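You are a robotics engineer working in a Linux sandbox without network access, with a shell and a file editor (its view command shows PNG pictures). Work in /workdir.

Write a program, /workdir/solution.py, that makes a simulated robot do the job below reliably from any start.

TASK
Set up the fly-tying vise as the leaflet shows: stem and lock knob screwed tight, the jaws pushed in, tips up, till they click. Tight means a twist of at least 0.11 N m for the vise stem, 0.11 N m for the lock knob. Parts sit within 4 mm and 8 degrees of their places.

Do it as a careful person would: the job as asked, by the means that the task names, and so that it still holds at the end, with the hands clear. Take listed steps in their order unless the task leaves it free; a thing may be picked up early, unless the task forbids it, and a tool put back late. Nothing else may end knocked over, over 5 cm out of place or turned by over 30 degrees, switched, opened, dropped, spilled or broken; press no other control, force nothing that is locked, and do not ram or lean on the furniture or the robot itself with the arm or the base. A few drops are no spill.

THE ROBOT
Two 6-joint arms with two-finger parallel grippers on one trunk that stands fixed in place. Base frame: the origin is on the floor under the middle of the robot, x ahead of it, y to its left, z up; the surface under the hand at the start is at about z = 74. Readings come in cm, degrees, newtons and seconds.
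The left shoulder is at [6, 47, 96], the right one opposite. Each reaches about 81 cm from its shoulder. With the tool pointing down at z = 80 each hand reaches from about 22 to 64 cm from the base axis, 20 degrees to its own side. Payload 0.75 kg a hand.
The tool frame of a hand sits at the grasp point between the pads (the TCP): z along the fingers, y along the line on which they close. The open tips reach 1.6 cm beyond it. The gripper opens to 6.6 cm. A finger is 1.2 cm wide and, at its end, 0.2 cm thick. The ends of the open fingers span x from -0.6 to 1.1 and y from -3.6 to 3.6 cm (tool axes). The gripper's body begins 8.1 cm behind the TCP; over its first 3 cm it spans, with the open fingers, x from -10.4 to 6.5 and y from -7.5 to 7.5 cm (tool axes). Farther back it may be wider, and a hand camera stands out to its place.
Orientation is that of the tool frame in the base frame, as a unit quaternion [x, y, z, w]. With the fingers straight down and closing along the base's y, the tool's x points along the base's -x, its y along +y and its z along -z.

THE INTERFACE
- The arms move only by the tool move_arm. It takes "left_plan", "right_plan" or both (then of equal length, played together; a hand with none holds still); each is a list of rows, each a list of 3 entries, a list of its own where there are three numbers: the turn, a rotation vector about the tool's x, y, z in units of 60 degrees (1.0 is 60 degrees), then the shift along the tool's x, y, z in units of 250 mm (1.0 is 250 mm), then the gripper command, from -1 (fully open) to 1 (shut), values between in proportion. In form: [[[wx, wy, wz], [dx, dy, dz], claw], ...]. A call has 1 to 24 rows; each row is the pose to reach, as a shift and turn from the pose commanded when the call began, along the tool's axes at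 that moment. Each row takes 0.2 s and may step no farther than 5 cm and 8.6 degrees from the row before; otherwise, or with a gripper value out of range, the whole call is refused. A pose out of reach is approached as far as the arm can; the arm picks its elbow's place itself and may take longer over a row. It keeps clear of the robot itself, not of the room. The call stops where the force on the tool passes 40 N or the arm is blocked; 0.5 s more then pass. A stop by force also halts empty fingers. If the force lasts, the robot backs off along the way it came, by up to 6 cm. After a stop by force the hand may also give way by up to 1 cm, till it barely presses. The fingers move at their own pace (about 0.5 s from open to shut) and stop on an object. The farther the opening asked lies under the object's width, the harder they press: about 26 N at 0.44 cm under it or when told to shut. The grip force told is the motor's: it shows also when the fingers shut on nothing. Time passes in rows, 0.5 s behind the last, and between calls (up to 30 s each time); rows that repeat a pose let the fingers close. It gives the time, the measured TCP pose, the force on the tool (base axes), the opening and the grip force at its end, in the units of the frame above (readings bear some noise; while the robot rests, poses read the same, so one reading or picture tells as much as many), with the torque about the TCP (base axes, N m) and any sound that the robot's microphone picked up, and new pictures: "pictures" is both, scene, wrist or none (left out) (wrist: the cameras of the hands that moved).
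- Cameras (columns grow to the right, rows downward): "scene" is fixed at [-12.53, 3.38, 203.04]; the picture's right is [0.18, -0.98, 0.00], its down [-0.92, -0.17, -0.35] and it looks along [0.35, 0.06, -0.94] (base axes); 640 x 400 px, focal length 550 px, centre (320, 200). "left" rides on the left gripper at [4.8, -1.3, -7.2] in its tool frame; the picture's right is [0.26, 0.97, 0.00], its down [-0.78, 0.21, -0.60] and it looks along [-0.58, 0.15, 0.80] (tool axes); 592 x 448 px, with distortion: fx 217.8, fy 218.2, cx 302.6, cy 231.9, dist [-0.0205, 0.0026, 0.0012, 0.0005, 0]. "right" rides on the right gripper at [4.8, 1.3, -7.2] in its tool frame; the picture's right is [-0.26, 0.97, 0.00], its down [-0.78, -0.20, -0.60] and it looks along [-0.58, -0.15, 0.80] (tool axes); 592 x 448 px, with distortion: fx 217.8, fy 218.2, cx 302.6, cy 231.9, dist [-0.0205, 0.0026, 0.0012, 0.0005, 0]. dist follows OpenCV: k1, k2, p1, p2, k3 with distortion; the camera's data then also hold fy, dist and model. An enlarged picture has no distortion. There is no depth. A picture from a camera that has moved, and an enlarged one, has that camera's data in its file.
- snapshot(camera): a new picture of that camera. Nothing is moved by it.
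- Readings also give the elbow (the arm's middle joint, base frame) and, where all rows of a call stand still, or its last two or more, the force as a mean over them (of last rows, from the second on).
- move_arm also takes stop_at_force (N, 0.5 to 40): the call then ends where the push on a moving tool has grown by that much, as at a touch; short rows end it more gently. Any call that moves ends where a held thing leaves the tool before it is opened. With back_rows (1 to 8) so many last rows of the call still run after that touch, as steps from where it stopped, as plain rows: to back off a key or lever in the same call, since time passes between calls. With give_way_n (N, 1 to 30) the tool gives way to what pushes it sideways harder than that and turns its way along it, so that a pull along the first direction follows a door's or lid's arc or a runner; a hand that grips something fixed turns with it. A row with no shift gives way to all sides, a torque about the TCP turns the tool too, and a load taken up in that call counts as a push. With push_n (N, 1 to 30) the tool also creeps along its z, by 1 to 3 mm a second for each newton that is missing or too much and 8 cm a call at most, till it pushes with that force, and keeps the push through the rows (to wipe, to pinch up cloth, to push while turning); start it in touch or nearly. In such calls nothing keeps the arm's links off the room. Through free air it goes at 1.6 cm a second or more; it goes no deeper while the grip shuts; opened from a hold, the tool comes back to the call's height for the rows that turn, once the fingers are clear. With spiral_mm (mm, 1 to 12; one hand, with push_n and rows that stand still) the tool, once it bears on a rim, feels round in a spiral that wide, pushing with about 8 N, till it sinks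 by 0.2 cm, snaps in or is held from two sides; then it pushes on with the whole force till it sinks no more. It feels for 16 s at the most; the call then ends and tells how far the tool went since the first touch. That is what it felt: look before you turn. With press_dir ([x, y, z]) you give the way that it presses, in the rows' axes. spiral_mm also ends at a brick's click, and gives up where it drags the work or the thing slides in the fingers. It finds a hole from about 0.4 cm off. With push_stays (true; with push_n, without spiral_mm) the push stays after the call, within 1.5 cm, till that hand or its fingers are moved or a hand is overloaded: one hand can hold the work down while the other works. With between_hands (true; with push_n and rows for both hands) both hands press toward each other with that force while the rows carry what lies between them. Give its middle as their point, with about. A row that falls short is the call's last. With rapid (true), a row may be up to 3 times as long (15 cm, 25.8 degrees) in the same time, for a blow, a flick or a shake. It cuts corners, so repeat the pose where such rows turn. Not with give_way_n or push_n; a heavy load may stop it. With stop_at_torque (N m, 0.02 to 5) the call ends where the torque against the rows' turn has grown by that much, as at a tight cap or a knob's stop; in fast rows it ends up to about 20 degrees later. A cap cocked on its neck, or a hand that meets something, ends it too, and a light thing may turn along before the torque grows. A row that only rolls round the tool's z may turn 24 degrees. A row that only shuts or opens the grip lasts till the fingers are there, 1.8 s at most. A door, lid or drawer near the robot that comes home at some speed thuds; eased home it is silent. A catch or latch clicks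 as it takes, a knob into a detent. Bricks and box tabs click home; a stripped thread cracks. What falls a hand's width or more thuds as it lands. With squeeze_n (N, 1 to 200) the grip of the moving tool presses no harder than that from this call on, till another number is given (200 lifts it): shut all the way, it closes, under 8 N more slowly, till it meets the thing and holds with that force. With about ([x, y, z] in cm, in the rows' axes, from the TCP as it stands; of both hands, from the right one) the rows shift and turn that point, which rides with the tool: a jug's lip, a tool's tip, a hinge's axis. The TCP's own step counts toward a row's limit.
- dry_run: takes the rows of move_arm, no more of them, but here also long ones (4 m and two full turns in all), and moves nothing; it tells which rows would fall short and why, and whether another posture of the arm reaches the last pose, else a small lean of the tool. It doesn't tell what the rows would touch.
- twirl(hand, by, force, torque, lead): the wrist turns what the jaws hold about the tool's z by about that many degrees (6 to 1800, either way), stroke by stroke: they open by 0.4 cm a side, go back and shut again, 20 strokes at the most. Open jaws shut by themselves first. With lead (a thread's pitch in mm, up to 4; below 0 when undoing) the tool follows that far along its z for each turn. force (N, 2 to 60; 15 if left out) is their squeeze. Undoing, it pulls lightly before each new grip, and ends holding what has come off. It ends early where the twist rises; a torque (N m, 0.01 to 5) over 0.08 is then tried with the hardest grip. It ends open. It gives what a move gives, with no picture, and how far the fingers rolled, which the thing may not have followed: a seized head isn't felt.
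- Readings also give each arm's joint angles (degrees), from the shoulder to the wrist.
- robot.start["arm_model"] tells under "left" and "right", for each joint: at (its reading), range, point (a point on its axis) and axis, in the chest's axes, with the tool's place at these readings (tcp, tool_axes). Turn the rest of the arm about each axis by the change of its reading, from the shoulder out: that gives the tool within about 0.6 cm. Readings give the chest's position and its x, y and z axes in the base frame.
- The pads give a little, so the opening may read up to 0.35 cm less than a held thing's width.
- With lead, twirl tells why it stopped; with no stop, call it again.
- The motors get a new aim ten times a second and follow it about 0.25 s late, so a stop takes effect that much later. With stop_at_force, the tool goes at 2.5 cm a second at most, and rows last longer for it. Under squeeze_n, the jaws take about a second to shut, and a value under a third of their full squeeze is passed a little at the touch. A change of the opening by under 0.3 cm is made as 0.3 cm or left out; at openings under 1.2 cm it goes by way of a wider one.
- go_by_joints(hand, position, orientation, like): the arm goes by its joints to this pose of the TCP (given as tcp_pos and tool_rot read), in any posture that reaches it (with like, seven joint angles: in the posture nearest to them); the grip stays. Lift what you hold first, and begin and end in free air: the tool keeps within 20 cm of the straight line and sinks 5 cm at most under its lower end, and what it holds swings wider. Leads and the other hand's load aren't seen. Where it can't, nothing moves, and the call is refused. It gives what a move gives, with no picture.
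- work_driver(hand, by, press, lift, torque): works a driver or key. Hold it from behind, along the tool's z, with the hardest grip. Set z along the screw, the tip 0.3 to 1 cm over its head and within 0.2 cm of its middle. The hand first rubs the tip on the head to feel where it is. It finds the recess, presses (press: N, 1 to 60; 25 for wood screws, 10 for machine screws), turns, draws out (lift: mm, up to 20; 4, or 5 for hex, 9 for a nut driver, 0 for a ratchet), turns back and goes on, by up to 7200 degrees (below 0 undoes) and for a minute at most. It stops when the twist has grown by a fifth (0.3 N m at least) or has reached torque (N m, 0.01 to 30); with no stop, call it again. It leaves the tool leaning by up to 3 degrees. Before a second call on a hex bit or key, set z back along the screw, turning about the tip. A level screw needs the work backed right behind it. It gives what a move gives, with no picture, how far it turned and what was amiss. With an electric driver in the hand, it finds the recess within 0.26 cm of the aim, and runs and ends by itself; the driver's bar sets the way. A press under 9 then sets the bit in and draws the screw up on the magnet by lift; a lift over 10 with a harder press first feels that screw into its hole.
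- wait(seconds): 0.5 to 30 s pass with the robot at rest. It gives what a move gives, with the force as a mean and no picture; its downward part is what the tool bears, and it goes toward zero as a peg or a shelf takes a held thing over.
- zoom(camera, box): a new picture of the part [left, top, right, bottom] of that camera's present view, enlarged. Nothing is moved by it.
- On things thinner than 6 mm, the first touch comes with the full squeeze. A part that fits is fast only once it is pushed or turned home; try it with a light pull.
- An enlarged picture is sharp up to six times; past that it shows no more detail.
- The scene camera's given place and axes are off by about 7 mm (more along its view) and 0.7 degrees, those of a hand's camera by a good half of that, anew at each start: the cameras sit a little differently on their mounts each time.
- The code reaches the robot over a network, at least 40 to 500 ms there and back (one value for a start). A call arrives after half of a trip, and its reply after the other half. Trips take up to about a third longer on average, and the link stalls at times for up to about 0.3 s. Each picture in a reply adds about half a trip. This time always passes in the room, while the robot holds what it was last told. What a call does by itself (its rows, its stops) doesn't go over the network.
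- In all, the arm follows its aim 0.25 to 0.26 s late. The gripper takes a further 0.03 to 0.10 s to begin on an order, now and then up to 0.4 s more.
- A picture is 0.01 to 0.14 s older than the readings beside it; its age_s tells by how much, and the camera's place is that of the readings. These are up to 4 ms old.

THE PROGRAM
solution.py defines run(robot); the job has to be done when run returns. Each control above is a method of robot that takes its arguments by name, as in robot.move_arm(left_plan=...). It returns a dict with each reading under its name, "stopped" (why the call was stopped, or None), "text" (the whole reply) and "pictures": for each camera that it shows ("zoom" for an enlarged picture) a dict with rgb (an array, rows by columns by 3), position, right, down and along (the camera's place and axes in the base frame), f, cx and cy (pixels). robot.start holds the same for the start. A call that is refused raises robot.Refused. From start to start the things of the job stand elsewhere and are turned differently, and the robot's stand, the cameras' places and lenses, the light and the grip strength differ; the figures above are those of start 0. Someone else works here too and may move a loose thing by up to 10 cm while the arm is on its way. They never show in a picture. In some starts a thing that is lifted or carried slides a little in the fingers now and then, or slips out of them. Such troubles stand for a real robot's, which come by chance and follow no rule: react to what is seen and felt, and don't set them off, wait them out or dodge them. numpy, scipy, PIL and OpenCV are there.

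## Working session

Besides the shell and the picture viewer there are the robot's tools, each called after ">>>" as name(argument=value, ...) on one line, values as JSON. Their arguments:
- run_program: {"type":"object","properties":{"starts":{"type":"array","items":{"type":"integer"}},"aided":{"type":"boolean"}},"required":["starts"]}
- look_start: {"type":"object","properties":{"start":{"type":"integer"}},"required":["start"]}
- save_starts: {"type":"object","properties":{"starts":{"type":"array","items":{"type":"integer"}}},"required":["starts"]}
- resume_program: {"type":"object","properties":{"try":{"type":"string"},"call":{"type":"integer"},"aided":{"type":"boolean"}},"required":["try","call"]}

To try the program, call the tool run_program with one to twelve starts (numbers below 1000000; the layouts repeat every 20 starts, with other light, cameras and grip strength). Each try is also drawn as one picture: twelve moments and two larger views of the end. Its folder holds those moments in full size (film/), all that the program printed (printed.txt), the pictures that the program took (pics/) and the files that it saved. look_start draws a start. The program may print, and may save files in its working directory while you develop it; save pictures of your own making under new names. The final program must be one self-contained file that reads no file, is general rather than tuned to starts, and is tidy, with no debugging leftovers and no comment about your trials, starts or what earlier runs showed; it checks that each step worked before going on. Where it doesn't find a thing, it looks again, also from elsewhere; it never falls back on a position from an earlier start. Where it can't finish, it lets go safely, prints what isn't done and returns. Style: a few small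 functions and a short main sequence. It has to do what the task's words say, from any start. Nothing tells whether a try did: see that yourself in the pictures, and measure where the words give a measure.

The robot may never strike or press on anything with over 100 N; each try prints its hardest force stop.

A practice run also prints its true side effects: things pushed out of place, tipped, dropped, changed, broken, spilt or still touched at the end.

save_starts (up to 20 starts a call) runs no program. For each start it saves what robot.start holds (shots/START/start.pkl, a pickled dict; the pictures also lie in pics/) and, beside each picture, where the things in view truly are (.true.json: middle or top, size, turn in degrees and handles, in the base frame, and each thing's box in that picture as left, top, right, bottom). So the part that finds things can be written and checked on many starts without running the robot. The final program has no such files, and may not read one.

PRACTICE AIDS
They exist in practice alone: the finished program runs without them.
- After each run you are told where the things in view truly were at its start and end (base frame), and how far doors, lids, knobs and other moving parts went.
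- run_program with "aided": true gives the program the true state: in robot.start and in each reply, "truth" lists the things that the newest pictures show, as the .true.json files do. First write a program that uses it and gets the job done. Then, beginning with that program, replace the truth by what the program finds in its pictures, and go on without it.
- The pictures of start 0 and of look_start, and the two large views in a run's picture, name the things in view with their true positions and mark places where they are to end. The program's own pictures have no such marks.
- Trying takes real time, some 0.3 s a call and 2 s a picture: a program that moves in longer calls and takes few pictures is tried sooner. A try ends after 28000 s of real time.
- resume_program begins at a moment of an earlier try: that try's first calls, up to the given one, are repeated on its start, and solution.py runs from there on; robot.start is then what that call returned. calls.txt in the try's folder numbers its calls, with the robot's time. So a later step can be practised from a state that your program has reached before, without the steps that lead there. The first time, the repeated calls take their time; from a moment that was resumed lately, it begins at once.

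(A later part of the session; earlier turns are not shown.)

```bash
cd /workdir; cat src/pic.py src/est.py src/world.py
```

```text
# ---------------------------------------------------------------- pictures

PAINTS = ["steel", "wood", "brass", "blue", "green", "black", "white", "brown"]


def colours(rgb):
    """Brightness, redness and yellowness of each pixel, on a log scale."""
    red, green, blue = np.moveaxis(np.log(cv2.GaussianBlur(rgb, (0, 0), 0.9).astype(np.float32) + 8), 2, 0)
    return np.dstack([(red + green + blue) / 3, red - green, green - blue])


def wood_colour(rgb):
    """The table top's colour in a wide view: it is the large bright and yellowish part."""
    pixels = colours(rgb).reshape(-1, 3)
    ranked = pixels[np.argsort(pixels @ [1, 0, 3])]
    rough = np.median(ranked[int(0.8 * len(ranked)):], axis=0)
    return np.median(pixels[(np.abs(pixels - rough) < [0.35, 0.035, 0.05]).all(1)], axis=0)


def paint_map(rgb, wood):
    bright, red, yellow = np.moveaxis(colours(rgb) - wood, 2, 0)
    tests = [yellow > 0.22, (yellow < -0.5) & (red < -0.3), (red < -0.29) & (yellow > red + 0.05),
             bright < np.where(yellow < -0.3, -0.6, -0.9), (yellow < -0.14) & (red < -0.07),
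             (cv2.GaussianBlur(red - yellow / 2, (0, 0), 2) > 0.04) & (bright < -0.08)]
    return np.select(tests, range(2, 8), 1)


def sample(image, pixels):
    pixels = pixels.astype(np.float32)
    layers = [cv2.remap(np.ascontiguousarray(image[..., k:k + 3]), pixels, None, cv2.INTER_LINEAR,
                        borderMode=cv2.BORDER_REPLICATE) for k in range(0, image.shape[2], 3)]
    return np.concatenate(layers, axis=-1)


class Picture:
    """An undistorted picture of a hand's camera, with its paints and edges made ready for matching."""

    def __init__(self, side, data, wood):
        self.side, self.rgb, self.paints = side, data["rgb"], paint_map(data["rgb"], wood)
        self.f, self.centre = data["f"], np.array([data["cx"], data["cy"]]) - 0.5
        self.size, self.eye, self.hands = np.array(self.rgb.shape[1::-1]), side + " camera", {}
        tone = cv2.GaussianBlur(np.log(self.rgb.astype(np.float32) + 30), (0, 0), 0.9)
        self.slopes = np.dstack([cv2.Scharr(tone, -1, dx, 1 - dx, scale=1 / 32) for dx in (1, 0)])
        self.distances = self.edge_distances()

    def edge_distances(self):
        """For each of twelve directions, the distance of every pixel from an edge that faces that way."""
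        gx, gy = np.split(self.slopes, 2, axis=2)
        xx, yy, xy = (gx * gx).mean(2), (gy * gy).mean(2), (gx * gy).mean(2)
        facing, strength = np.arctan2(2 * xy, xx - yy) / 2, np.sqrt(np.hypot(xx - yy, 2 * xy)) * 4000
        ridges = cv2.Canny(*[(strength * f(facing)).astype(np.int16) for f in (np.cos, np.sin)], 50, 90, L2gradient=True)
        apart = [np.abs(wrap(np.degrees(facing) - 15 * k, 180)) for k in range(12)]
        return np.array([cv2.distanceTransform(np.uint8((ridges == 0) | (a > 19)), cv2.DIST_L2, 3) for a in apart])

    def pixels(self, seen):
        return self.centre + self.f * seen[..., :2] / np.maximum(seen[..., 2:], 0.1)

    def ray(self, pixel):
        return np.r_[(pixel - self.centre) / self.f, 1]

    def inside(self, pixels, margin=3):
        return ((pixels > margin) & (pixels < self.size - 1 - margin)).all(-1)

    def cells(self, pixels):
        return tuple(np.clip(pixels[..., k] + 0.5, 0, self.size[k] - 1).astype(int) for k in (1, 0))

    def misfit(self, pixels, normals, paints, slack):
        """How badly outline points fit: by the distance to an edge and by the paint on either side of them."""
        way = np.round(np.degrees(np.arctan2(normals[:, 1], normals[:, 0])) / 15).astype(int) % 12
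        cost = np.minimum(self.distances[(way, *self.cells(pixels))] / (slack + 1.3), 1)
        inner, outer = [self.paints[self.cells(pixels + (k * (slack + 1) * normals.T).T)] == paints for k in (-1, 1)]
        cost += (0.35 - 0.7 * inner + 0.35 * outer) * (paints > 0)
        return np.where(self.inside(pixels, 0), cost, 0.7)

    def crossings(self, pixels, normals, reach):
        """Offsets and weights of the edges that a short line across each outline point meets."""
        steps, tangents = np.arange(-reach - 1, reach + 2), normals[:, ::-1] * [-1, 1]
        lines = pixels[:, None] + steps[:, None] * normals[:, None]
        slopes = sum(sample(self.slopes, lines + k * tangents[:, None]) for k in (-1.5, 0, 1.5)) / 3
        across, along = [norm(slopes[..., :3] * d[:, :1, None] + slopes[..., 3:] * d[:, 1:, None], axis=2)
                         for d in (normals, tangents)]
        before, here, after = across[:, :-2], across[:, 1:-1], across[:, 2:]
        clear = np.maximum(here - 2 * along[:, 1:-1], 0) * (here > before) * (here >= after)
        places = steps[1:-1] + np.clip((after - before) / (2 * (2 * here - before - after) + 1e-9), -1, 1)
        return places, clear ** 2 / (clear ** 2 + 0.025 ** 2) * (0.4 + 0.6 * here / (here.max(1, keepdims=True) + 1e-9))


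# ---------------------------------------------------------------- fitting outlines to pictures

def hidden(points, blockers):
    covered = np.zeros(len(points), bool)
    for pose, solids in blockers:
        back = inv(pose)
        local = apply(back, points)
        for solid in solids:
            covered |= solid.hides(back[:3, 3], local)
    return covered


class Outline:
    """Points on the visible edges of a thing (camera frame), with their outward normals and the paint inside."""

    def __init__(self, picture, seen_as, solids, blockers, count):
        solids = [solid for solid in solids if solid.paint]
        edges, sharp = np.concatenate([s.edges for s in solids]), np.concatenate([s.sharp for s in solids])
        owner = np.repeat(np.arange(len(solids)), [len(s.edges) for s in solids])
        facing = (edges[:, 2:] * (inv(seen_as)[:3, 3] - edges[:, :1])).sum(2) > 0
        ends, rim = apply(seen_as, edges[:, :2]), facing[:, 0] != facing[:, 1]
        runs = np.diff(picture.pixels(ends), axis=1)[:, 0]
        lengths = norm(runs, axis=1) * (rim | facing[:, 0] & sharp) * (ends[..., 2] > 1).all(1) + 1e-9
        marks = np.arange(1, lengths.sum(), np.clip(lengths.sum() / count, 2.5, 8))
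        edge = np.searchsorted(np.cumsum(lengths), marks)
        back = (np.cumsum(lengths)[edge] - marks) / lengths[edge]
        self.points = ends[edge, 1] + back[:, None] * (ends[edge, 0] - ends[edge, 1])
        self.picture, self.origin, self.pixels = picture, seen_as[:3, 3], picture.pixels(self.points)
        normals = runs[edge, ::-1] * [-1, 1] / lengths[edge, None]
        middles = picture.pixels(apply(seen_as, [s.centre for s in solids]))[owner[edge]]
        self.normals = normals * np.sign(((self.pixels - middles) * normals).sum(1) + 1e-9)[:, None]
        self.paints = np.array([PAINTS.index(s.paint) for s in solids])[owner[edge]] * rim[edge]
        self.groups, self.scales = 2 * owner[edge] + rim[edge], picture.f / self.points[:, 2]
        self.keep(~hidden(self.points, [(seen_as, solids)]))
        whole = len(self.points)
        self.keep(picture.inside(self.pixels))
        self.keep(~hidden(self.points, blockers))
        self.shown = len(self.points) / max(whole, 1)

    def keep(self, which):
        for name in "points", "pixels", "normals", "paints", "groups", "scales":
            setattr(self, name, getattr(self, name)[which])
        return self

    def thinned(self, count):
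        return copy.copy(self).keep(slice(None, None, len(self.points) // count + 1))

    def slopes(self):
        """How the pixels move with a twist of the thing in the camera frame."""
        by_shift = np.zeros((len(self.points), 2, 3))
        by_shift[:, :, :2], by_shift[:, :, 2] = np.eye(2), -self.points[:, :2] / self.points[:, 2:]
        by_shift *= self.scales[:, None, None]
        return np.concatenate([by_shift, np.cross((self.points - self.origin)[:, None], by_shift)], axis=2)

    def misfit(self, pixels, slack):
        return self.picture.misfit(pixels, self.normals, self.paints, np.hypot(slack, 0.03 * self.scales)).mean(-1)


def search(outline, slope, rng):
    """The step, in standard deviations, that lays an outline best on the picture."""
    slopes = outline.slopes() @ slope
    across = np.einsum("ni,nij->nj", outline.normals, slopes)
    swing, ways = [a[:6] for a in np.linalg.svd(across / np.sqrt(len(across)), full_matrices=False)[1:]]
    best, slack = np.zeros((1, 6)), max(swing[0], 1.6)
    for count in (3000, 1500, 1000, 800, 800, 800):
        spread = np.minimum(slack / (swing + 1e-9), 1) * (1.3 if len(best) == 1 else 0.8)
        tries = np.vstack([best, best[rng.integers(len(best), size=count)] + rng.normal(size=(count, 6)) * spread])
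        slack = max(slack * 0.45, 1.2)
        cost = outline.misfit(outline.pixels + np.moveaxis(slopes @ ways.T @ tries.T, 2, 0), slack)
        best = tries[np.argsort(cost + 0.005 * (tries ** 2).sum(1))[:count // 40]]
        if slack == 1.2 and count < 1500:
            break
    return best[0] @ ways


def refine(outline, slope, so_far, reach):
    """Fits an outline to the edges near it. Gives a further step and the covariance then left."""
    noise, size = np.hypot(0.45, 0.015 * outline.scales), len(so_far)
    ways = np.c_[outline.normals, np.full(len(noise), 1.5)] * 0.7 * noise[:, None]
    flaws = [ways * (outline.groups == group)[:, None] for group in set(outline.groups)]
    rows = np.hstack([np.einsum("ni,nij->nj", outline.normals, outline.slopes()) @ slope, *flaws])
    places, weights = outline.picture.crossings(outline.pixels, outline.normals, reach)
    worth, step = min(1, 50 / len(rows)), np.zeros(rows.shape[1])
    so_far = np.r_[so_far, step[size:]]
    for blur in np.linspace(reach / 3, 0, 6).tolist() + [0, 0]:
        match = weights * np.exp(-0.5 * ((places - (rows @ step)[:, None]) / (1.3 * noise[:, None] + blur)) ** 2)
        trust = match.sum(1) / (match.sum(1) + 0.15)
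        weighted = rows.T * (worth * trust / noise ** 2)
        information = weighted @ rows + np.eye(len(step))
        step = np.linalg.solve(information, weighted @ ((match * places).sum(1) / (match.sum(1) + 1e-12)) - so_far)
    return step[:size], inv(information)[:size, :size]
# ---------------------------------------------------------------- what the robot believes

def doubt(cm, degrees, cm_z=None, degrees_z=None):
    """Standard deviations for a twist."""
    return np.r_[cm, cm, cm if cm_z is None else cm_z,
                 np.radians([degrees, degrees, degrees if degrees_z is None else degrees_z])]


# How a thing may move unnoticed, by what it is in touch with.
STRAYS = {"table": doubt(0.35, 0, 0, 4), "pedestal": doubt(0.03, 0.4, 0.4, 6), "hand": np.array([0.2, 0.05, 0.2, 0.02, 0.1, 0.02])}


class Belief:
    """A Kalman filter over named poses and parameter vectors."""

    def __init__(self):
        self.value, self.span, self.cov = {}, {}, np.zeros((0, 0))

    def reset(self, name, value, spread):
        """Gives an entry a new value with these standard deviations, unrelated to all other entries."""
        if name not in self.span:
            self.span[name] = slice(len(self.cov), len(self.cov) + len(spread))
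            self.cov = np.pad(self.cov, (0, len(spread)))
        self.value[name] = value
        self.cov[self.span[name]] = self.cov[:, self.span[name]] = 0
        self.loosen(name, spread)

    def loosen(self, name, spread, pivot=None):
        """Adds doubt to an entry; a pose may have turned about a pivot in its parent's frame."""
        root = np.diag(spread)
        if pivot is not None:
            root[:3, 3:] = np.cross(root[3:, 3:], self.value[name][:3, 3] - pivot).T
        self.cov[self.span[name], self.span[name]] += root @ root.T

    def moved(self, step):
        return {name: nudge(v, step[self.span[name]]) if v.ndim == 2 else v + step[self.span[name]]
                for name, v in self.value.items()}

    def slope(self, pose_of, names):
        """How the twist of a pose worked out from the named entries changes with all entries."""
        now, slope = pose_of(self.value), np.zeros((6, len(self.cov)))
        for name in names:
            v, span = self.value[name], self.span[name]
            for k, step in enumerate(np.eye(span.stop - span.start) * 1e-4):
                changed = {**self.value, name: nudge(v, step) if v.ndim == 2 else v + step}
                slope[:, span.start + k] = offset(now, pose_of(changed)) / 1e-4
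        return slope

    def root(self):
        powers, ways = np.linalg.eigh(self.cov)
        return ways * np.sqrt(np.maximum(powers, 0))

    def fork(self):
        twin = copy.copy(self)
        twin.__dict__ = {key: copy.copy(item) for key, item in self.__dict__.items()}
        return twin


class World(Belief):
    """The poses of all things and the errors of both arms, kept up to date from pictures."""

    def __init__(self):
        super().__init__()
        self.parent, self.joints, self.shapes = {"table": None}, {}, dict(SHAPES)
        self.reset("table", shift(z=TABLE_HEIGHT), doubt(0, 0, 0.2))

    def add_hand(self, side, mount):
        self.reset(side, np.zeros(6), np.zeros(6))
        self.reset(side + " errors", np.zeros(12), [1.5, 2.0, 2.0, 3.5, 2.5, 3.0, 0, 0.5, 0.7, 2.0, 2.0, 0])
        self.reset(side + " camera", mount, doubt(0.3, 0.45))
        self.parent[side + " camera"] = side

    def hand_read(self, side, joints, gap):
        """Takes a new reading; what the error model misses is allowed to change with the distance moved."""
        keep = np.exp(-np.abs(joints - self.joints.get(side, np.inf)).max() / 25)
        self.value[side] = self.value[side] * keep
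        self.cov[self.span[side]] *= keep
        self.cov[:, self.span[side]] *= keep
        self.loosen(side, doubt(0.2, 0.4) * np.sqrt(1 - keep ** 2))
        self.joints[side], self.shapes[side] = joints, fingers(round(gap, 2)) + HAND_BODY[:3]

    def joint_errors(self, side, joints, value=None):
        errors = (value or self.value)[side + " errors"]
        return errors[:6] + errors[6:] * leverage(side, joints)

    def pose(self, name, value=None):
        value = value or self.value
        if name in self.joints:
            joints = self.joints[name]
            return nudge(hand_pose(name, joints + self.joint_errors(name, joints, value)), value[name])
        return self.pose(self.parent[name], value) @ value[name] if self.parent[name] else value[name]

    def chain(self, name):
        """The entries that a pose depends on."""
        if name in self.joints:
            return {name, name + " errors"}
        return {name} | (self.chain(self.parent[name]) if self.parent[name] else set())

    def put(self, name, pose, spread, parent="table", pivot=None):
        """Says where a thing is (base frame), how well that is known, and what it moves with from now on."""
        back = inv(self.pose(parent))
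        self.reset(name, back @ pose, np.zeros(6))
        self.loosen(name, spread, None if pivot is None else apply(back, pivot))
        self.parent[name] = parent

    def attach(self, name, parent, source=None):
        """Lets a thing, or a new copy of the source's pose, move with another from now on."""
        if source:
            self.reset(name, np.eye(4), np.zeros(6))
        shared = np.eye(len(self.cov))
        self.value[name], shared[self.span[name]] = self.relative(source or name, parent)
        self.parent[name], self.cov = parent, shared @ self.cov @ shared.T

    def things(self):
        return [name for name in self.shapes if self.knows(name)]

    def knows(self, name):
        return name in (None, *self.joints) or name in self.parent and self.knows(self.parent[name])

    def riders(self, name):
        """The things that move with this one."""
        return [other for other in self.things() if other != name and name in self.chain(other)]

    def obstacles(self, ignored):
        return [(self.pose(name), self.shapes[name]) for name in self.things() if name not in ignored]

    def height_at(self, spot):
        """The height of what a thing would rest on at this spot."""
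        tops = [top for name, top in (("stem board", BOARD), ("jaws board", BOARD), ("pedestal", PLATE))
                if name in self.parent
                and SHAPES[name][0].gap(apply(inv(self.pose(name)), spot) * [1, 1, 0] + 0.4 * Z) < 0]
        return self.pose("table")[2, 3] + max(tops, default=0)

    def scene(self, picture, value=None):
        """All things as that camera sees them."""
        eye = inv(self.pose(picture.eye, value))
        return {name: (eye @ self.pose(name, value), self.shapes[name]) for name in self.things()} | picture.hands

    def keep(self, picture, name):
        """Lets a picture be used after the hands have moved on."""
        picture.hands = {side: seen for side, seen in self.scene(picture).items() if side in self.joints}
        self.attach(name, "table", picture.eye)
        picture.eye = name

    def outline(self, picture, name, value=None):
        scene = self.scene(picture, value)
        return Outline(picture, *scene[name], scene.values(), 250)

    def relative(self, name, parent):
        """The pose of one thing in another's frame, and how it changes with all entries."""
        def pose_of(value):
            return inv(self.pose(parent, value)) @ self.pose(name, value)
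        return pose_of(self.value), self.slope(pose_of, self.chain(name) | self.chain(parent))

    def tie(self, picture, name):
        """A thing put where a picture shows it shares that camera's errors along the table."""
        slopes = (self.outline(picture, name).slopes() @ self.relative(name, picture.eye)[1]).reshape(-1, len(self.cov))
        own, shared = self.span[name].start + np.array([0, 1, 5]), np.eye(len(self.cov))
        shared[own] = 2 * shared[own] - np.linalg.lstsq(slopes[:, own], slopes, rcond=None)[0]
        self.cov = shared @ self.cov @ shared.T

    def fit(self, picture, name, worst=0.45):
        """Fits a thing to a picture just taken, and learns from it if it fits. Gives the misfit, None if out of view."""
        outline, root = self.outline(picture, name), self.root()
        if len(outline.points) < 15:
            return None
        slope = self.relative(name, picture.eye)[1] @ root
        steps = search(outline.thinned(120), slope, np.random.default_rng(0))
        for reach in (7, 4, 3):
            outline = self.outline(picture, name, self.moved(root @ steps))
            if len(outline.points) < 15:
                return None
            step, left = refine(outline, slope, steps, reach)
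            steps = steps + step
        misfit = outline.misfit(outline.pixels + outline.slopes() @ slope @ step, 1.5) + 0.004 * steps @ steps
        if misfit < worst:
            self.value, self.cov = self.moved(root @ steps), root @ left @ root.T
        return misfit

    def track(self, picture, name):
        """Like fit, but also tries whether the thing has slipped or been pushed. Tells whether it fitted."""
        parent, trials = self.parent[name], []
        for stray in 0, 1, 3:
            trial = self.fork()
            trial.loosen(name, stray * STRAYS.get(parent, STRAYS["hand"]), np.zeros(3) if parent in HANDED else None)
            trial.loosen(picture.side, stray * doubt(0.25, 0.4) * (parent != picture.side))
            misfit = trial.fit(picture, name)
            if misfit is not None and misfit < 0.45:
                trials.append((misfit + 0.05 * np.sqrt(stray), trial))
                if misfit < 0.12 + 0.2 * stray:
                    break
        if trials:
            self.__dict__ = min(trials, key=lambda trial: trial[0])[1].__dict__
        return bool(trials)
```

```bash
cd /workdir; cat src/find.py src/arm.py
```

```text
# ---------------------------------------------------------------- finding things

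UPRIGHT, UPSIDE_DOWN, LYING = np.eye(4), turn(X, 180), turn(Y, 90)
ON_SIDE = [turn(X, 90), turn(X, -90)]
ANY_WAY = range(0, 360, 15)
# For each thing: the ways it may rest, how far it may lean there, and which ways it may point.
RESTS = {"pedestal": ([UPRIGHT], 0, ANY_WAY), "stem board": ([UPRIGHT], 0, ANY_WAY),
         "jaws board": ([UPRIGHT], 0, range(0, 180, 15)), "leaflet": ([UPRIGHT], 0, range(-48, 49, 8)),
         "head": ([UPRIGHT, UPSIDE_DOWN, ON_SIDE[1]], 2, ANY_WAY), "jaws": ([shift(z=1), UPRIGHT, *ON_SIDE], 2, ANY_WAY),
         "dish": ([UPRIGHT, UPSIDE_DOWN], 3, ANY_WAY), "cradle": ([turn(Y, 3), *ON_SIDE], 4, ANY_WAY),
         "sleeve": ([UPRIGHT, LYING], 6, ANY_WAY), "knob": ([UPRIGHT, UPSIDE_DOWN, LYING], 14, ANY_WAY),
         "stem": ([shift(z=0.2), turn(Y, 92)], 1.5, ANY_WAY)}
ROUND = ("sleeve", "knob", "stem")


def blobs(world, picture, name):
    """Patches of a thing's paint that known things don't explain: how badly sized each is, and its ray."""
    solid, eye = SHAPES[name][name == "stem"], world.pose(picture.eye)
    mask = np.uint8(picture.paints == PAINTS.index(solid.paint.replace("steel", "white")))
    for pose, pieces in world.scene(picture).values():
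        for piece in pieces:
            seen = apply(pose, piece.points)
            if piece.paint not in {None, "brown", "green"} - {solid.paint} and seen[:, 2].min() > 1:
                rim = cv2.convexHull(picture.pixels(seen).astype(np.int32))
                cv2.polylines(cv2.fillConvexPoly(mask, rim, 0), [rim], True, 0, 5)
    _, _, sizes, middles = cv2.connectedComponentsWithStats(cv2.morphologyEx(mask, cv2.MORPH_OPEN, np.ones((3, 3))))
    for box, middle in zip(sizes[1:], middles[1:]):
        ray = picture.ray(middle)
        depth = (world.pose("table")[2, 3] + solid.centre[2] - eye[2, 3]) / (eye[2, :3] @ ray)
        share = box[4] * (depth / picture.f) ** 2 * norm(ray) ** -1 / (solid.hull.area / 4)
        spot, cut = apply(eye, depth * ray), not picture.inside(np.array([box[:2], box[:2] + box[2:4]]), 0).all()
        if depth > 0 and 18 < spot[0] < 90 and -45 < spot[1] < 65 and 0.12 < share < 4:
            yield abs(np.log(share)) + 0.5 * cut + depth / 60, picture, spot


def guesses(world, name, picture, spot):
    """Rough poses for a thing seen at a spot, each with its misfit."""
    eye, solids, (rests, _, yaws) = world.pose(picture.eye), SHAPES[name], RESTS[name]
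    key, ray = solids[name == "stem"], spot - eye[:3, 3]
    reach = np.linspace(-0.5, 0.5, 11) * key.radius
    shifts = np.array(list(itertools.product(reach, reach, [0])))
    blockers = [(pose, pieces[:4]) for pose, pieces in [world.scene(picture)[picture.side]]]
    for rest in rests:
        rest = shift(z=world.height_at(spot) - (CORNERS[name] @ rest[2, :3]).min()) @ rest
        middle = apply(rest, key.centre)
        at = eye[:3, 3] + ray * (middle[2] - eye[2, 3]) / ray[2]
        for yaw in [0] if name in ROUND and abs(rest[2, 2]) > 0.9 else yaws:
            pose = frame(at) @ turn(Z, yaw) @ frame(-middle) @ rest
            outline = Outline(picture, inv(eye) @ pose, solids, blockers, 70).thinned(70)
            if outline.shown > 0.25:
                cm = 0.05 * key.radius + 0.1 * norm(apply(eye, outline.points) - at, axis=1)
                moved = picture.pixels(outline.points + (shifts @ eye[:3, :3])[:, None])
                misfits = outline.misfit(moved, cm * picture.f / outline.points[:, 2])
                yield misfits.min(), picture, frame(shifts[misfits.argmin()]) @ pose, at


def evidence(world, pictures, name):
    """Fits a thing to each of the pictures that shows it. Gives how much they speak for it."""
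    total = 0
    for picture in pictures:
        shown = world.outline(picture, name).shown
        misfit = world.fit(picture, name) if shown > 0.25 else None
        total += 0 if misfit is None else shown * max(0.45 - misfit, -0.25)
        if total < 0 and picture is pictures[0]:
            break
    return total


def stem_guesses(world, name, picture):
    """Rough poses for a part that may be on the vise, each with its misfit."""
    (place, way, run), scene = PLACES[name], world.scene(picture)
    yaws = [0] if name in ROUND or name == "jaws" else ANY_WAY
    for pose in products([place], [frame(-way * short) for short in np.arange(0, run, 0.7)], spun(np.eye(4), yaws)):
        outline = Outline(picture, scene["pedestal"][0] @ pose, SHAPES[name], [scene[picture.side]], 70).thinned(70)
        if outline.shown > 0.4:
            yield outline.misfit(outline.pixels, 0.5 * outline.scales), picture, world.pose("pedestal") @ pose, None


def discover(world, pictures, name, on_vise=False):
    """Looks for a thing all over some pictures, and learns its pose if it is found."""
    blank, spots = world.fork(), []
    blank.parent.pop(name, None)
    for _, picture, spot in sorted((b for p in pictures for b in blobs(blank, p, name)), key=lambda b: b[0]):
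        if sum(norm(spot - other) < 2 + SHAPES[name][0].radius for _, other in spots) < 2 + (name == "leaflet"):
            spots.append((picture, spot))
    rough = sorted((guess for spot in spots[:7] for guess in guesses(blank, name, *spot)), key=lambda guess: guess[0])
    if on_vise:
        rough[:0] = sorted(stem_guesses(blank, name, pictures[-1]), key=lambda guess: guess[0])[:2]
    lean, trials = RESTS[name][1], []
    for _, picture, pose, pivot in rough[:14]:
        tried = any(support > 0.3 and distance(pose, trial.pose(name)) < 2.5 for support, trial in trials)
        if len(trials) < 6 + 2 * on_vise and not tried:
            trial = blank.fork()
            if pivot is None:
                trial.put(name, pose, doubt(0.3 if name == "jaws" else 0.05, 1.5, 0.4, 7), "pedestal")
            else:
                trial.put(name, pose, doubt(0.25 + 0.1 * SHAPES[name][0].radius, lean, 0.3 * (lean > 0), 7), pivot=pivot)
                trial.tie(picture, name)
            trials.append((evidence(trial, sorted(pictures, key=lambda p: p is not picture), name), trial))
    support, best = max(trials, key=lambda trial: trial[0], default=(0, None))
    log('discover', name, [round(float(s), 2) for s, _ in trials], best and (best.parent[name], err(np.eye(4), best.pose(name))), truth(name))  #dev
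    if support > 0.12:
        world.__dict__ = best.__dict__


def take_stock(world, pictures, on_vise=None):
    """Checks the things on the table against some pictures, and looks for those that are missing."""
    for name in sorted(RESTS, key=lambda name: name == on_vise):
        if name not in world.parent:
            discover(world, pictures, name, name == on_vise and world.knows("pedestal"))
        elif world.parent[name] == "table":
            trial, showing = world.fork(), [p for p in pictures if world.outline(p, name).shown > 0.6]
            trial.loosen(name, STRAYS["table"])
            if showing and evidence(trial, showing, name) < 0.08:
                discover(world, pictures, name)
# ---------------------------------------------------------------- moving and looking

PLAY, SAG = np.array([0.3, 0.72, 0.48, 0.22, 0.15, 0.22]), np.array([0, 1.3, 0.9, 0, 0, 0])
SIDEWAYS = np.array([True, False, False, True, False, True])
PARKED, OPEN = np.array([10.0, -25, 110, 0, 85, 10]), 6.6


def read_pose(reply, side):
    return frame(reply[side + "_tcp_pos"], Rotation.from_quat(reply[side + "_tool_rot"]).as_matrix())


def camera_pose(data):
    return frame(data["position"], Rotation.from_matrix(np.c_[data["right"], data["down"], data["along"]]).as_matrix())


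def pointing(azimuth, tilt):
    """The tool turned down and then tilted towards an azimuth, with its camera on the lower side."""
    return turn(Z, azimuth) @ turn(Y, 180 - tilt)


def densified(path, step):
    pieces = [np.linspace(a, b, int(np.abs(b - a).max() / step) + 2)[1:] for a, b in zip(path, path[1:])]
    return np.vstack([path[0], *pieces])


def strides(poses):
    """The distances and angles from each pose to the next."""
    turns = Rotation.from_matrix(poses[:, :3, :3])
    return norm(np.diff(poses[:, :3, 3], axis=0), axis=1), np.degrees((turns[:-1].inv() * turns[1:]).magnitude())


class Arm:
    """One arm. Poses given to it are true ones: its errors, sag and friction are made up for."""

    def __init__(self, robot, world, side):
        self.robot, self.world, self.side, self.lens = robot, world, side, robot.start["pictures"][side]
        self.mount = inv(read_pose(robot.start, side)) @ camera_pose(self.lens)
        self.lag, self.claw, self.wood, self.other, self.latest = np.zeros(6), -1.0, None, None, None
        world.add_hand(side, self.mount)
        self.read(robot.start)
        self.aim = self.command_for(self.joints, self.lag)

    @property
    def pose(self):
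        return self.world.pose(self.side)

    def read(self, reply):
        joints = np.delete(reply[self.side + "_joint angles"], 2)
        self.joints = sharpened(self.side, joints, read_pose(reply, self.side))
        self.gap = reply[self.side + "_finger_gap"]
        self.world.hand_read(self.side, self.joints, self.gap)

    def command_for(self, joints, lag):
        return joints + lag - SAG * leverage(self.side, joints)

    def joints_for(self, poses):
        true = joint_angles(self.side, poses)
        return true - self.world.joint_errors(self.side, true - self.world.joint_errors(self.side, true))

    def rows(self, commands):
        steps = inv(hand_pose(self.side, self.aim)) @ hand_pose(self.side, commands)
        turns = Rotation.from_matrix(steps[:, :3, :3]).as_rotvec(degrees=True)
        return [[(t / 60).tolist(), (s / 25).tolist(), self.claw] for t, s in zip(turns, steps[:, :3, 3])]

    def play(self, commands, **options):
        reply = self.robot.move_arm(**{self.side + "_plan": self.rows(commands)}, pictures="none", **options)
        self.read(reply)
        self.aim = np.copy(self.joints if reply["stopped"] else commands[-1])
        if reply["stopped"] and "stop_at_force" not in options:
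            raise Trouble(f"the {self.side} arm was stopped: {reply['stopped']}")
        return reply

    def rest(self):
        """Takes it that the hand hangs free, so that what it is off its command is friction and sag alone."""
        self.lag = np.clip((self.aim - self.command_for(self.joints, 0) + self.lag) / 2, -PLAY, PLAY)
        self.aim = self.command_for(self.joints, self.lag)

    def leads(self, path):
        """How far the command has to lead each joint along a path to overcome its friction."""
        lags = [self.lag]
        for move in np.diff(path, axis=0):
            lags.append(np.clip(lags[-1] + 8 * move, -PLAY, PLAY))
        self.lag = lags[-1]
        return np.array(lags)

    def commands(self, path, speed):
        """Joint commands along a path, one a row."""
        path = densified(path, 0.2)
        commands = densified(np.vstack([self.aim, self.command_for(path, self.leads(path))]), 0.3)
        cm, degrees = strides(hand_pose(self.side, commands))
        effort = np.cumsum(np.maximum(cm / (speed / 5), degrees / min(7.5, speed)))
        return commands[1:][np.searchsorted(effort, np.linspace(0, effort[-1], int(effort[-1]) + 2)[1:])]

    def follow(self, path, speed=21, touching=False):
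        commands = self.commands(path, speed)
        for part in np.array_split(commands, len(commands) // 24 + 1):
            self.play(part)
        if not touching:
            self.rest()

    def straight(self, start, goal):
        """The postures along a straight line near the present pose."""
        twist = offset(start, goal)
        shares = np.linspace(0, 1, int(norm(twist * np.repeat([1, 20], 3))) + 2)
        return self.joints_for(np.array([nudge(start, s * twist - self.world.value[self.side]) for s in shares]))

    def slide(self, goal, speed=8, start=None):
        """Moves straight to a pose. With a start, the hand is in touch and its command goes on from there."""
        path = self.straight(self.pose if start is None else start, goal)
        if np.abs(np.diff(path, axis=0)).max() > 40:
            raise Trouble("the wrist is at the end of its travel")
        return self.follow(path, speed, touching=start is not None)

    def creep(self, poses, shakes):
        """Goes through near poses, one a row, while a shake frees the joints that set the hand sideways of friction."""
        path = self.joints_for(np.array([nudge(pose, -self.world.value[self.side]) for pose in poses]))
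        lags = self.leads(np.vstack([self.joints, path]))[1:]
        lags[:, SIDEWAYS] = np.outer(shakes * np.resize([1, -1], len(path)), PLAY[SIDEWAYS])
        self.lag = lags[-1]
        return self.play(self.command_for(path, lags))

    def settle(self, goal, within=0.15):
        """Brings the free hand to a near pose as exactly as it can."""
        for _ in range(4):
            miss = distance(self.pose, goal)
            if miss > 1.2:
                self.slide(goal)
            elif miss > within:
                self.creep([goal] * 7, np.r_[np.linspace(2.6, 0.7, 6), 0])
                self.rest()

    def roll(self, degrees):
        """Turns the hand about its own axis by the last joint alone. Gives the twist then felt about the upright."""
        turns = np.linspace(0, degrees, int(abs(degrees) / 23) + 2)[1:]
        return self.play(self.aim + np.outer(turns, np.eye(6)[5] * HANDED[self.side]))[self.side + "_wrist_torque"][2]

    def hold(self, joints, share=1.0):
        """Moves the command by a share of what the arm is off a posture, except for the last joint."""
        self.play((self.aim + share * (joints - self.joints) * (np.arange(6) < 5))[None])

    def press(self, direction, newtons, **options):
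        """Lets the robot creep in a direction (base frame) until it pushes that hard."""
        ends = hand_pose(self.side, self.straight(self.pose, frame(direction) @ self.pose))
        way = unit((inv(ends[0]) @ ends[-1])[:3, 3]).tolist()
        reply = self.play(np.tile(self.aim, (options.pop("rows", 3), 1)), push_n=newtons, press_dir=way, **options)
        self.aim = self.command_for(self.joints, self.lag)
        return reply

    def set_gap(self, gap, **options):
        self.claw = float(np.clip(1 - 2 * gap / OPEN, -1, 1))
        return self.play(self.aim[None], **options)

    def clearance(self, path, most=3.0):
        """How near the hand, its load and the forearm come to anything along a path of postures."""
        world, load = self.world, self.world.riders(self.side)
        points = np.vstack([hand_cloud(round(self.gap, 1))]
                           + [apply(inv(self.pose) @ world.pose(name), cloud(SHAPES[name])) for name in load])
        return self.room(hand_pose(self.side, path + world.joint_errors(self.side, path)), points, load, most)

    def room(self, poses, points, ignored=(), most=3.0):
        world = self.world
        most = clearance(np.vstack([apply(pose, points) for pose in poses]), world.obstacles([self.side, *ignored]), most)
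        for thin in {"stem", "cradle"}.intersection(world.things()).difference(ignored):
            rods = apply(world.pose(thin), cloud(SHAPES[thin]))
            most = clearance(rods, [(pose, HAND_BODY) for pose in poses], most + 0.4) - 0.4
        return most

    def travel(self, pose_or_joints):
        """Goes through free air by the joints, lifting and drawing in the arm as far as is needed."""
        goal = pose_or_joints if pose_or_joints.ndim == 1 else self.joints_for(pose_or_joints)
        if np.abs(self.joints - goal).max() < 1.5:
            return
        wanted, routes = min(2.5, self.clearance(np.array([self.joints, goal])) - 0.3), []
        for lift, fold in (0, 0), (6, 0), (12, 0), (14, 10), (22, 5), (30, 20), (42, 20), (55, 35):
            ups = np.clip([self.joints, goal] + np.array([0, -lift, fold, 0, 0, 0]), LOWEST - 3, HIGHEST + 3)
            path = np.array([self.joints, *ups, goal])
            routes.append((self.clearance(densified(path, 2.5)), path))
            if routes[-1][0] >= wanted:
                break
        room, path = max(routes, key=lambda route: route[0])
        if room < min(wanted, 0):
            raise Trouble("there is no free way for the " + self.side + " arm")
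        for _ in range(3):
            self.follow(path)
            path = np.array([self.joints, goal])
            if np.abs(path[0] - goal).max() < 1.5:
                break

    def face(self, target, distance, tilts=(0, 15, 30, 45), azimuths=range(-90, 91, 15), dislike=None):
        """Points the camera at a spot from a handy direction. Tells whether there was one."""
        ways = list(itertools.product(tilts, azimuths))
        poses = np.array([frame(target) @ pointing(a, t) @ shift(1, 0, 7 - distance) for t, a in ways])
        joints = self.joints_for(poses)
        cost = strain(joints) + np.abs(joints - self.joints).max(1) / 300 + [tilts.index(t) / 6 for t, _ in ways]
        cost += [dislike(pose @ self.mount[:, 3]) for pose in poses] if dislike else 0
        for k in np.argsort(cost)[:min(25, np.isfinite(cost).sum())]:
            if self.clearance(joints[k][None]) > 2.5:
                self.travel(joints[k])
                return True
        return False

    def picture(self, points):
        """A picture enlarged to just take in the points."""
        lens, seen = self.lens, apply(inv(self.world.pose(self.side + " camera")), points)
        size = np.array(lens["rgb"].shape[1::-1])
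        pixels = np.clip([lens["cx"], lens["cy"]] + lens["f"] * seen[:, :2] / np.maximum(seen[:, 2:], 1), 0, size)
        half = size / 2 * np.clip((np.ptp(pixels, axis=0) / size).max(), 0.18, 1)
        middle = np.clip((pixels.min(0) + pixels.max(0)) / 2, half, size - half)
        box = np.r_[middle - half, middle + half].round().astype(int).tolist()
        data = self.robot.zoom(camera=self.side, box=box)["pictures"]["zoom"]
        self.joints = sharpened(self.side, self.joints, camera_pose(data) @ inv(self.mount))
        self.world.hand_read(self.side, self.joints, self.gap)
        first = self.wood is None
        self.wood = wood_colour(data["rgb"]) if first else self.wood
        self.latest = Picture(self.side, data, self.wood)
        if first:
            self.world.fit(self.latest, self.side)
        return self.latest

    def wide_picture(self):
        return self.picture(apply(self.pose, block((-1.5, 6), (-5, 5), (0, 1.6))))

    def look(self, *names, at=None, margin=1.5):
        """Takes a picture of a thing, or of a spot, and fits what shows. Tells whether the first thing fitted."""
        world = self.world
        spots = np.vstack([apply(world.pose(name), CORNERS[name]) for name in names]) if at is None else at[None]
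        picture = self.picture((spots[:, None] + margin * np.vstack([np.eye(3), -np.eye(3)])).reshape(-1, 3))
        fitted = [world.track(picture, name) for name in names]
        for other in RESTS if at is None else ():
            if world.knows(other) and other not in (*names, "leaflet"):
                world.fit(picture, other, 0.3)
        return fitted[0]
```

```bash
cd /workdir; cat src/plan.py; cat exp/all1.py exp/devlib.py build.py lg.sh
```

```text
# ---------------------------------------------------------------- choosing grasps

# For each part: the points at which it is gripped, its width there, and the sides from which the hand may come.
HANDLES = {"pedestal": ([2.3 * Z], 2.76, ANY_WAY), "stem": ([4.5 * Z, 6.5 * Z, 8.5 * Z], 1.2, ANY_WAY),
           "dish": ([Z], 2.2, ANY_WAY), "sleeve": ([5.5 * Z, 4 * Z], 1.8, ANY_WAY), "cradle": ([Z], 2.18, ANY_WAY),
           "head": ([1.1 * Z + 0.3 * X], 2.34, (0, 180)), "knob": ([Z], 2.38, ANY_WAY), "jaws": ([3.9 * X], 1.52, (0, 180))}
TILTS = [sign * tilt for tilt in (0, 12, 24, 34, 42, 50, 58, 66, 75, 90, 105, 120, 135, 150, 165) for sign in (1, -1)][1:]
SPREAD = 1.6
# For each part, in the leaflet's order: where it is set on the pedestal, the way it goes in, and for how far.
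PLACES = {"stem": (shift(z=2.3) @ turn(Z, -2), -Z, 0.5), "dish": (shift(z=4.6), -Z, 14.8),
          "sleeve": (shift(z=6.6), -Z, 12.8), "cradle": (shift(z=13.1) @ turn(Z, -50), -Z, 6.3),
          "head": (shift(z=16.4), -Z, 3.0), "knob": (shift(z=19.0), -Z, 0.4), "jaws": (shift(1.58, 0, 17.5), -X, 2.0)}
PERIODS = {"stem": 90, "sleeve": 1, "knob": 1}


def spun(pose, yaws=ANY_WAY):
    return products([pose], [turn(Z, yaw) for yaw in yaws])


@functools.cache
def grasps(name):
    """Tool poses in the part's frame, and what speaks against each."""
    points, _, sides = HANDLES[name]
    poses = products([frame(point) for point in points], spun(np.eye(4), sides), [pointing(0, t) for t in TILTS],
                     [shift(-0.2, 0, -depth) for depth in (0, 0.5, 0.9, 1.15)])
    lever, blind = norm(poses[:, :3, 3], axis=1), poses[:, 2, 0] > 0.3
    return poses, np.resize([0, 0.05, 0.15, 0.5], len(poses)) + 0.08 * lever + 0.35 * blind


def effort(arm, poses):
    """How awkward tool poses are for an arm; endless where it can't take them."""
    lowest = poses[..., 2, 3] + (poses[..., 2, :3] @ HAND_CORNERS.T).min(-1) - arm.world.pose("table")[2, 3]
    joints = joint_angles(arm.side, poses) - arm.world.value[arm.side + " errors"][:6]
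    return strain(joints) + np.where((lowest > 0.25) & (poses[..., 2, 2] < 0.2), 0, np.inf)


def room_to_grip(arm, name, pose, grasp, entry):
    """How freely the hand gets to and from a part at this pose."""
    open_hand, hand = hand_cloud(HANDLES[name][1] + SPREAD), pose @ grasp
    room = clearance(apply(grasp, open_hand), [(np.eye(4), SHAPES[name])], 0.6) + 0.1
    for poses in [hand], [hand @ shift(z=-3), hand @ shift(z=-7), frame(entry) @ hand]:
        if room > 0:
            room = arm.room(poses, open_hand, [name, arm.other.side], room)
    return room


def choose(arm, name, start, goals, goal_costs, entry):
    """The best way for an arm to bring a part to one of the goals, coming from the side of the entry vector.

    The part is taken at start, or is in the hand if that is None. Gives the cost, the grasp and the goal."""
    if start is None:
        options, costs, needed = inv(arm.world.value[name])[None], np.zeros(1), -0.15
    else:
        (options, costs), needed = grasps(name), 0
        costs = costs + effort(arm, start @ options) + 0.3 * effort(arm, start @ options @ shift(z=-7))
    options, costs = options[costs < np.inf], costs[costs < np.inf]
    ends = [effort(arm, (frame(way) @ goals)[:, None] @ options) for way in (0 * entry, entry)]
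    totals = costs + np.maximum(*ends) + np.reshape(goal_costs, (-1, 1))
    rooms, best = {}, (np.inf, None, None)

    def room(pose, grasp, way):
        key = (np.round(pose @ grasp, 1) + 0).tobytes()
        if key not in rooms:
            rooms[key] = room_to_grip(arm, name, pose, grasp, way)
        return rooms[key]

    for g, k in zip(*np.unravel_index(np.argsort(totals, axis=None), totals.shape)):
        if totals[g, k] >= best[0] or len(rooms) > (3000 if best[1] is None else 600):
            break
        least = 0.7 if start is None else room(start, options[k], 0 * Z)
        least = min(least, room(goals[g], options[k], entry)) if least > needed else least
        cost = totals[g, k] + 0.7 - least + 12 * max(0, 0.25 - least)
        if least > needed and cost < best[0]:
            best = cost, options[k], goals[g]
    return best


def goals_for(world, name):
    """The poses in which a part may be let go on the vise, what speaks against each, and the entry vector."""
    (place, way, run), pedestal = PLACES[name], world.pose("pedestal")
    shorts = np.array([0, 4, 6, 8] if name == "dish" else [0])
    goals = products(spun(pedestal @ place, range(0, 360, max(PERIODS.get(name, 360), 15))),
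                     [frame(-way * short) for short in shorts])
    return goals, np.resize(0.6 * np.sqrt(shorts), len(goals)), pedestal[:3, :3] @ way * -(run + 1)


def spare_places(arms, name):
    """Clear places to lay a part down, each with how hard it is to bring it to the vise from there, like goals_for."""
    world, poses, costs = arms[0].world, [], []
    others = world.obstacles([name, *HANDED, "table", "stem board", "jaws board"])
    spots = sorted(itertools.product(range(30, 54, 3), range(-14, 30, 3), [0]), key=lambda s: norm(np.subtract(s, (35, 2, 0))))
    for rest in RESTS[name][0]:
        corners, found = apply(rest, CORNERS[name]), 0
        rest = frame(-corners.mean(0) * [1, 1, 0] - corners[:, 2].min() * Z) @ rest
        for spot in spots:
            level = {world.height_at(point) for point in spot + circle(np.ptp(corners, axis=0)[:2].max() / 2 + 1, 0, sides=8)}
            turned = products([frame(spot + max(level) * Z)], spun(np.eye(4), range(0, 360, 45)), [rest])
            if found < 3 and len(level) == 1 and clearance(np.vstack([apply(p, CORNERS[name]) for p in turned]), others, 4) > 3:
                found += 1
                for pose in turned:
                    if name not in ROUND or abs(rest[2, 2]) < 0.9 or not np.allclose(pose[:3, 3], poses[-1][:3, 3] if poses else 0):
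                        onward = min(choose(arm, name, pose, *goals_for(world, name))[0] for arm in arms)
                    poses.append(pose)
                    costs.append(min(onward, 6) + angle(pose[:3, 2], Z) / 60)
    return np.array(poses), np.array(costs), 3 * Z
def run(robot):
    arms=setup(robot)
    survey(arms,list(RESTS)); checkpoint(arms,'survey')
    for name in list(PLACES)[:-1]: install(arms,name)
    checkpoint(arms,'jaws')
import pickle, time, sys, os
np.set_printoptions(precision=2, suppress=True, linewidth=200)
T0=time.time(); CALLS=[0]; LAST={}
def log(*a): 
    with open('log.txt','a') as f: print('[%d %.0fs]'%(CALLS[0],LAST.get('time_s',0)),*a,file=f)
class Logged:
    def __init__(self,robot): self._r=robot; self.start=robot.start; self.Refused=robot.Refused; LAST.update(robot.start)
    def __getattr__(self,name):
        def call(**k):
            CALLS[0]+=1
            r=getattr(self._r,name)(**k); LAST.update(r); TRUE.update(truth(*NAMES.values()))
            if name not in('zoom',):
                known=('time_s','left_','right_','chest')
                extra=[l for l in r['text'].split('\n') if not l.startswith(known) and 'joints allow' not in l and 'stops so far' not in l and not l.startswith('truth')]
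                if r.get('stopped') or extra: log('   !',name,r.get('stopped'),extra)
            return r
        return call
NAMES={'vise pedestal':'pedestal','vise stem board':'stem board','vise jaws board':'jaws board','leaflet':'leaflet','clippings dish':'dish','spacer sleeve':'sleeve','bobbin cradle':'cradle','rotary head':'head','vise stem':'stem','lock knob':'knob','vise jaws':'jaws'}
def truth(*names):
    T=LAST.get('truth') or []
    if isinstance(T,dict): T=T.get('things',[])
    return {NAMES.get(t['name']):(t['centre'],t.get('yaw'),t.get('tilt')) for t in T if NAMES.get(t['name']) in names}
def draw(W,pic,k=1.5):
    im=cv2.resize(pic.rgb,None,fx=k,fy=k,interpolation=cv2.INTER_CUBIC)
    for n in W.things():
        if any(s.paint for s in W.shapes[n]):
            for u in W.outline(pic,n).pixels: cv2.circle(im,tuple(int(x) for x in np.round((u+0.5)*k-0.5)),1,(255,0,0),-1)
    return im
_look,_picture,_fit=Arm.look,Arm.picture,World.fit; FITS={}; PIC=[None]
def picture(self,points):
    PIC[0]=_picture(self,points); return PIC[0]
def fit(self,picture,name,worst=0.45):
    r=_fit(self,picture,name,worst)
    if r is not None: FITS[name]=FITS.get(name,'')+' %.2f'%r
    return r
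def state(W): return dict(W.__dict__,shapes=None)
def look(self,name,*spots,**k):
    FITS.clear(); W=self.world; before=inv(self.pose)@W.pose(name); keep=copy.deepcopy(state(W)); r=_look(self,name,*spots,**k); p=PIC[0]
    log('look',self.side,name,' |'.join(k+v for k,v in FITS.items()),'moved',offset(before,inv(self.pose)@W.pose(name))*np.repeat([1,57.3],3))
    cv2.imwrite('L%03d_%s_%s.jpg'%(CALLS[0],self.side[0],name),draw(W,p)[...,::-1])
    pickle.dump((keep,state(W),{a.side:a.gap for a in (self,self.other)},self.side,self.wood,dict(rgb=p.rgb,f=p.f,cx=p.centre[0]+.5,cy=p.centre[1]+.5)),open('L%03d.pkl'%CALLS[0],'wb'))
    return r
Arm.look,Arm.picture,World.fit=look,picture,fit
def checkpoint(arms,tag):
    log('CHECKPOINT',tag)
    pickle.dump((CALLS[0],state(arms[0].world),[{k:v for k,v in a.__dict__.items() if k not in('robot','world','other','latest')} for a in arms]),open('ck_%s.pkl'%tag,'wb'))
def restore(robot,path):
    CALLS[0],w,aa=pickle.load(open(path,'rb')); W=World(); W.__dict__.update(w,shapes=dict(SHAPES)); arms=[Arm.__new__(Arm) for _ in aa]
    for a,d,o in zip(arms,aa,arms[::-1]): a.__dict__.update(d,robot=robot,world=W,other=o); W.hand_read(a.side,a.joints,a.gap)
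    return arms
def setup(robot):
    W=World(); arms=[Arm(robot,W,s) for s in HANDED]; arms[0].other,arms[1].other=arms[::-1]
    return arms
def err(a,b): return offset(a,b)*np.repeat([1,57.3],3)
def rel(W,n,p='pedestal'): return err(np.eye(4),inv(W.pose(p))@W.pose(n))

TRUE={}
def true_rel(*names):
    """truth of parts in the true pedestal frame (centre, yaw, tilt)"""
    if 'pedestal' not in TRUE: return ''
    c,yaw,_=TRUE['pedestal']; P=frame([c[0],c[1],74])@turn(Z,yaw+PYAW)@shift(-4); out=' TRUE ped (%.1f %.1f %.1f; %s)'%(*c,yaw)
    for n in names:
        if n in TRUE and n!='pedestal': out+=' %s %s yaw %s tilt %s'%(n,apply(inv(P),TRUE[n][0]),None if TRUE[n][1] is None else round(wrap(TRUE[n][1]-yaw-PYAW)),TRUE[n][2])
    return out
PYAW=180
import sys
# build.py [final | dev MAIN SECONDS]
PARTS='head geo shapes kin pic est world find arm plan job'.split()
import os
src=''.join(open(f'/workdir/src/{p}.py').read().rstrip('\n')+'\n\n\n' for p in PARTS if os.path.exists(f'/workdir/src/{p}.py')).rstrip('\n')+'\n'
if __name__=='__main__':
    if sys.argv[1]=='final': src=''.join(l for l in src.splitlines(True) if not l.rstrip().endswith('#dev'))
    else:
        src+='\n\n'+open('/workdir/exp/devlib.py').read()+'\n\n'+open(sys.argv[2]).read()+f'''
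_run=run
def run(robot):
    import faulthandler,traceback
    faulthandler.dump_traceback_later({int(sys.argv[3])}, exit=True)
    try: _run(Logged(robot))
    except Exception: traceback.print_exc(file=sys.stdout)
    print('wall',round(time.time()-T0),'cpu',round(time.process_time()))
'''
    open('/workdir/solution.py','w').write(src)
#!/bin/sh
# lg.sh RUN [from-pattern]
grep -v '] look ' runs/$1/log.txt | grep -v 'twist -\?0.0[0-9]\|CHECKPOINT.*_\(held\|in\)x\|square \[\|stops so far: [0-9]*, the hardest at [0-9]* N.\]$' | sed -n "/${2:-.}/,\$p" | cut -c1-${W:-230}
```

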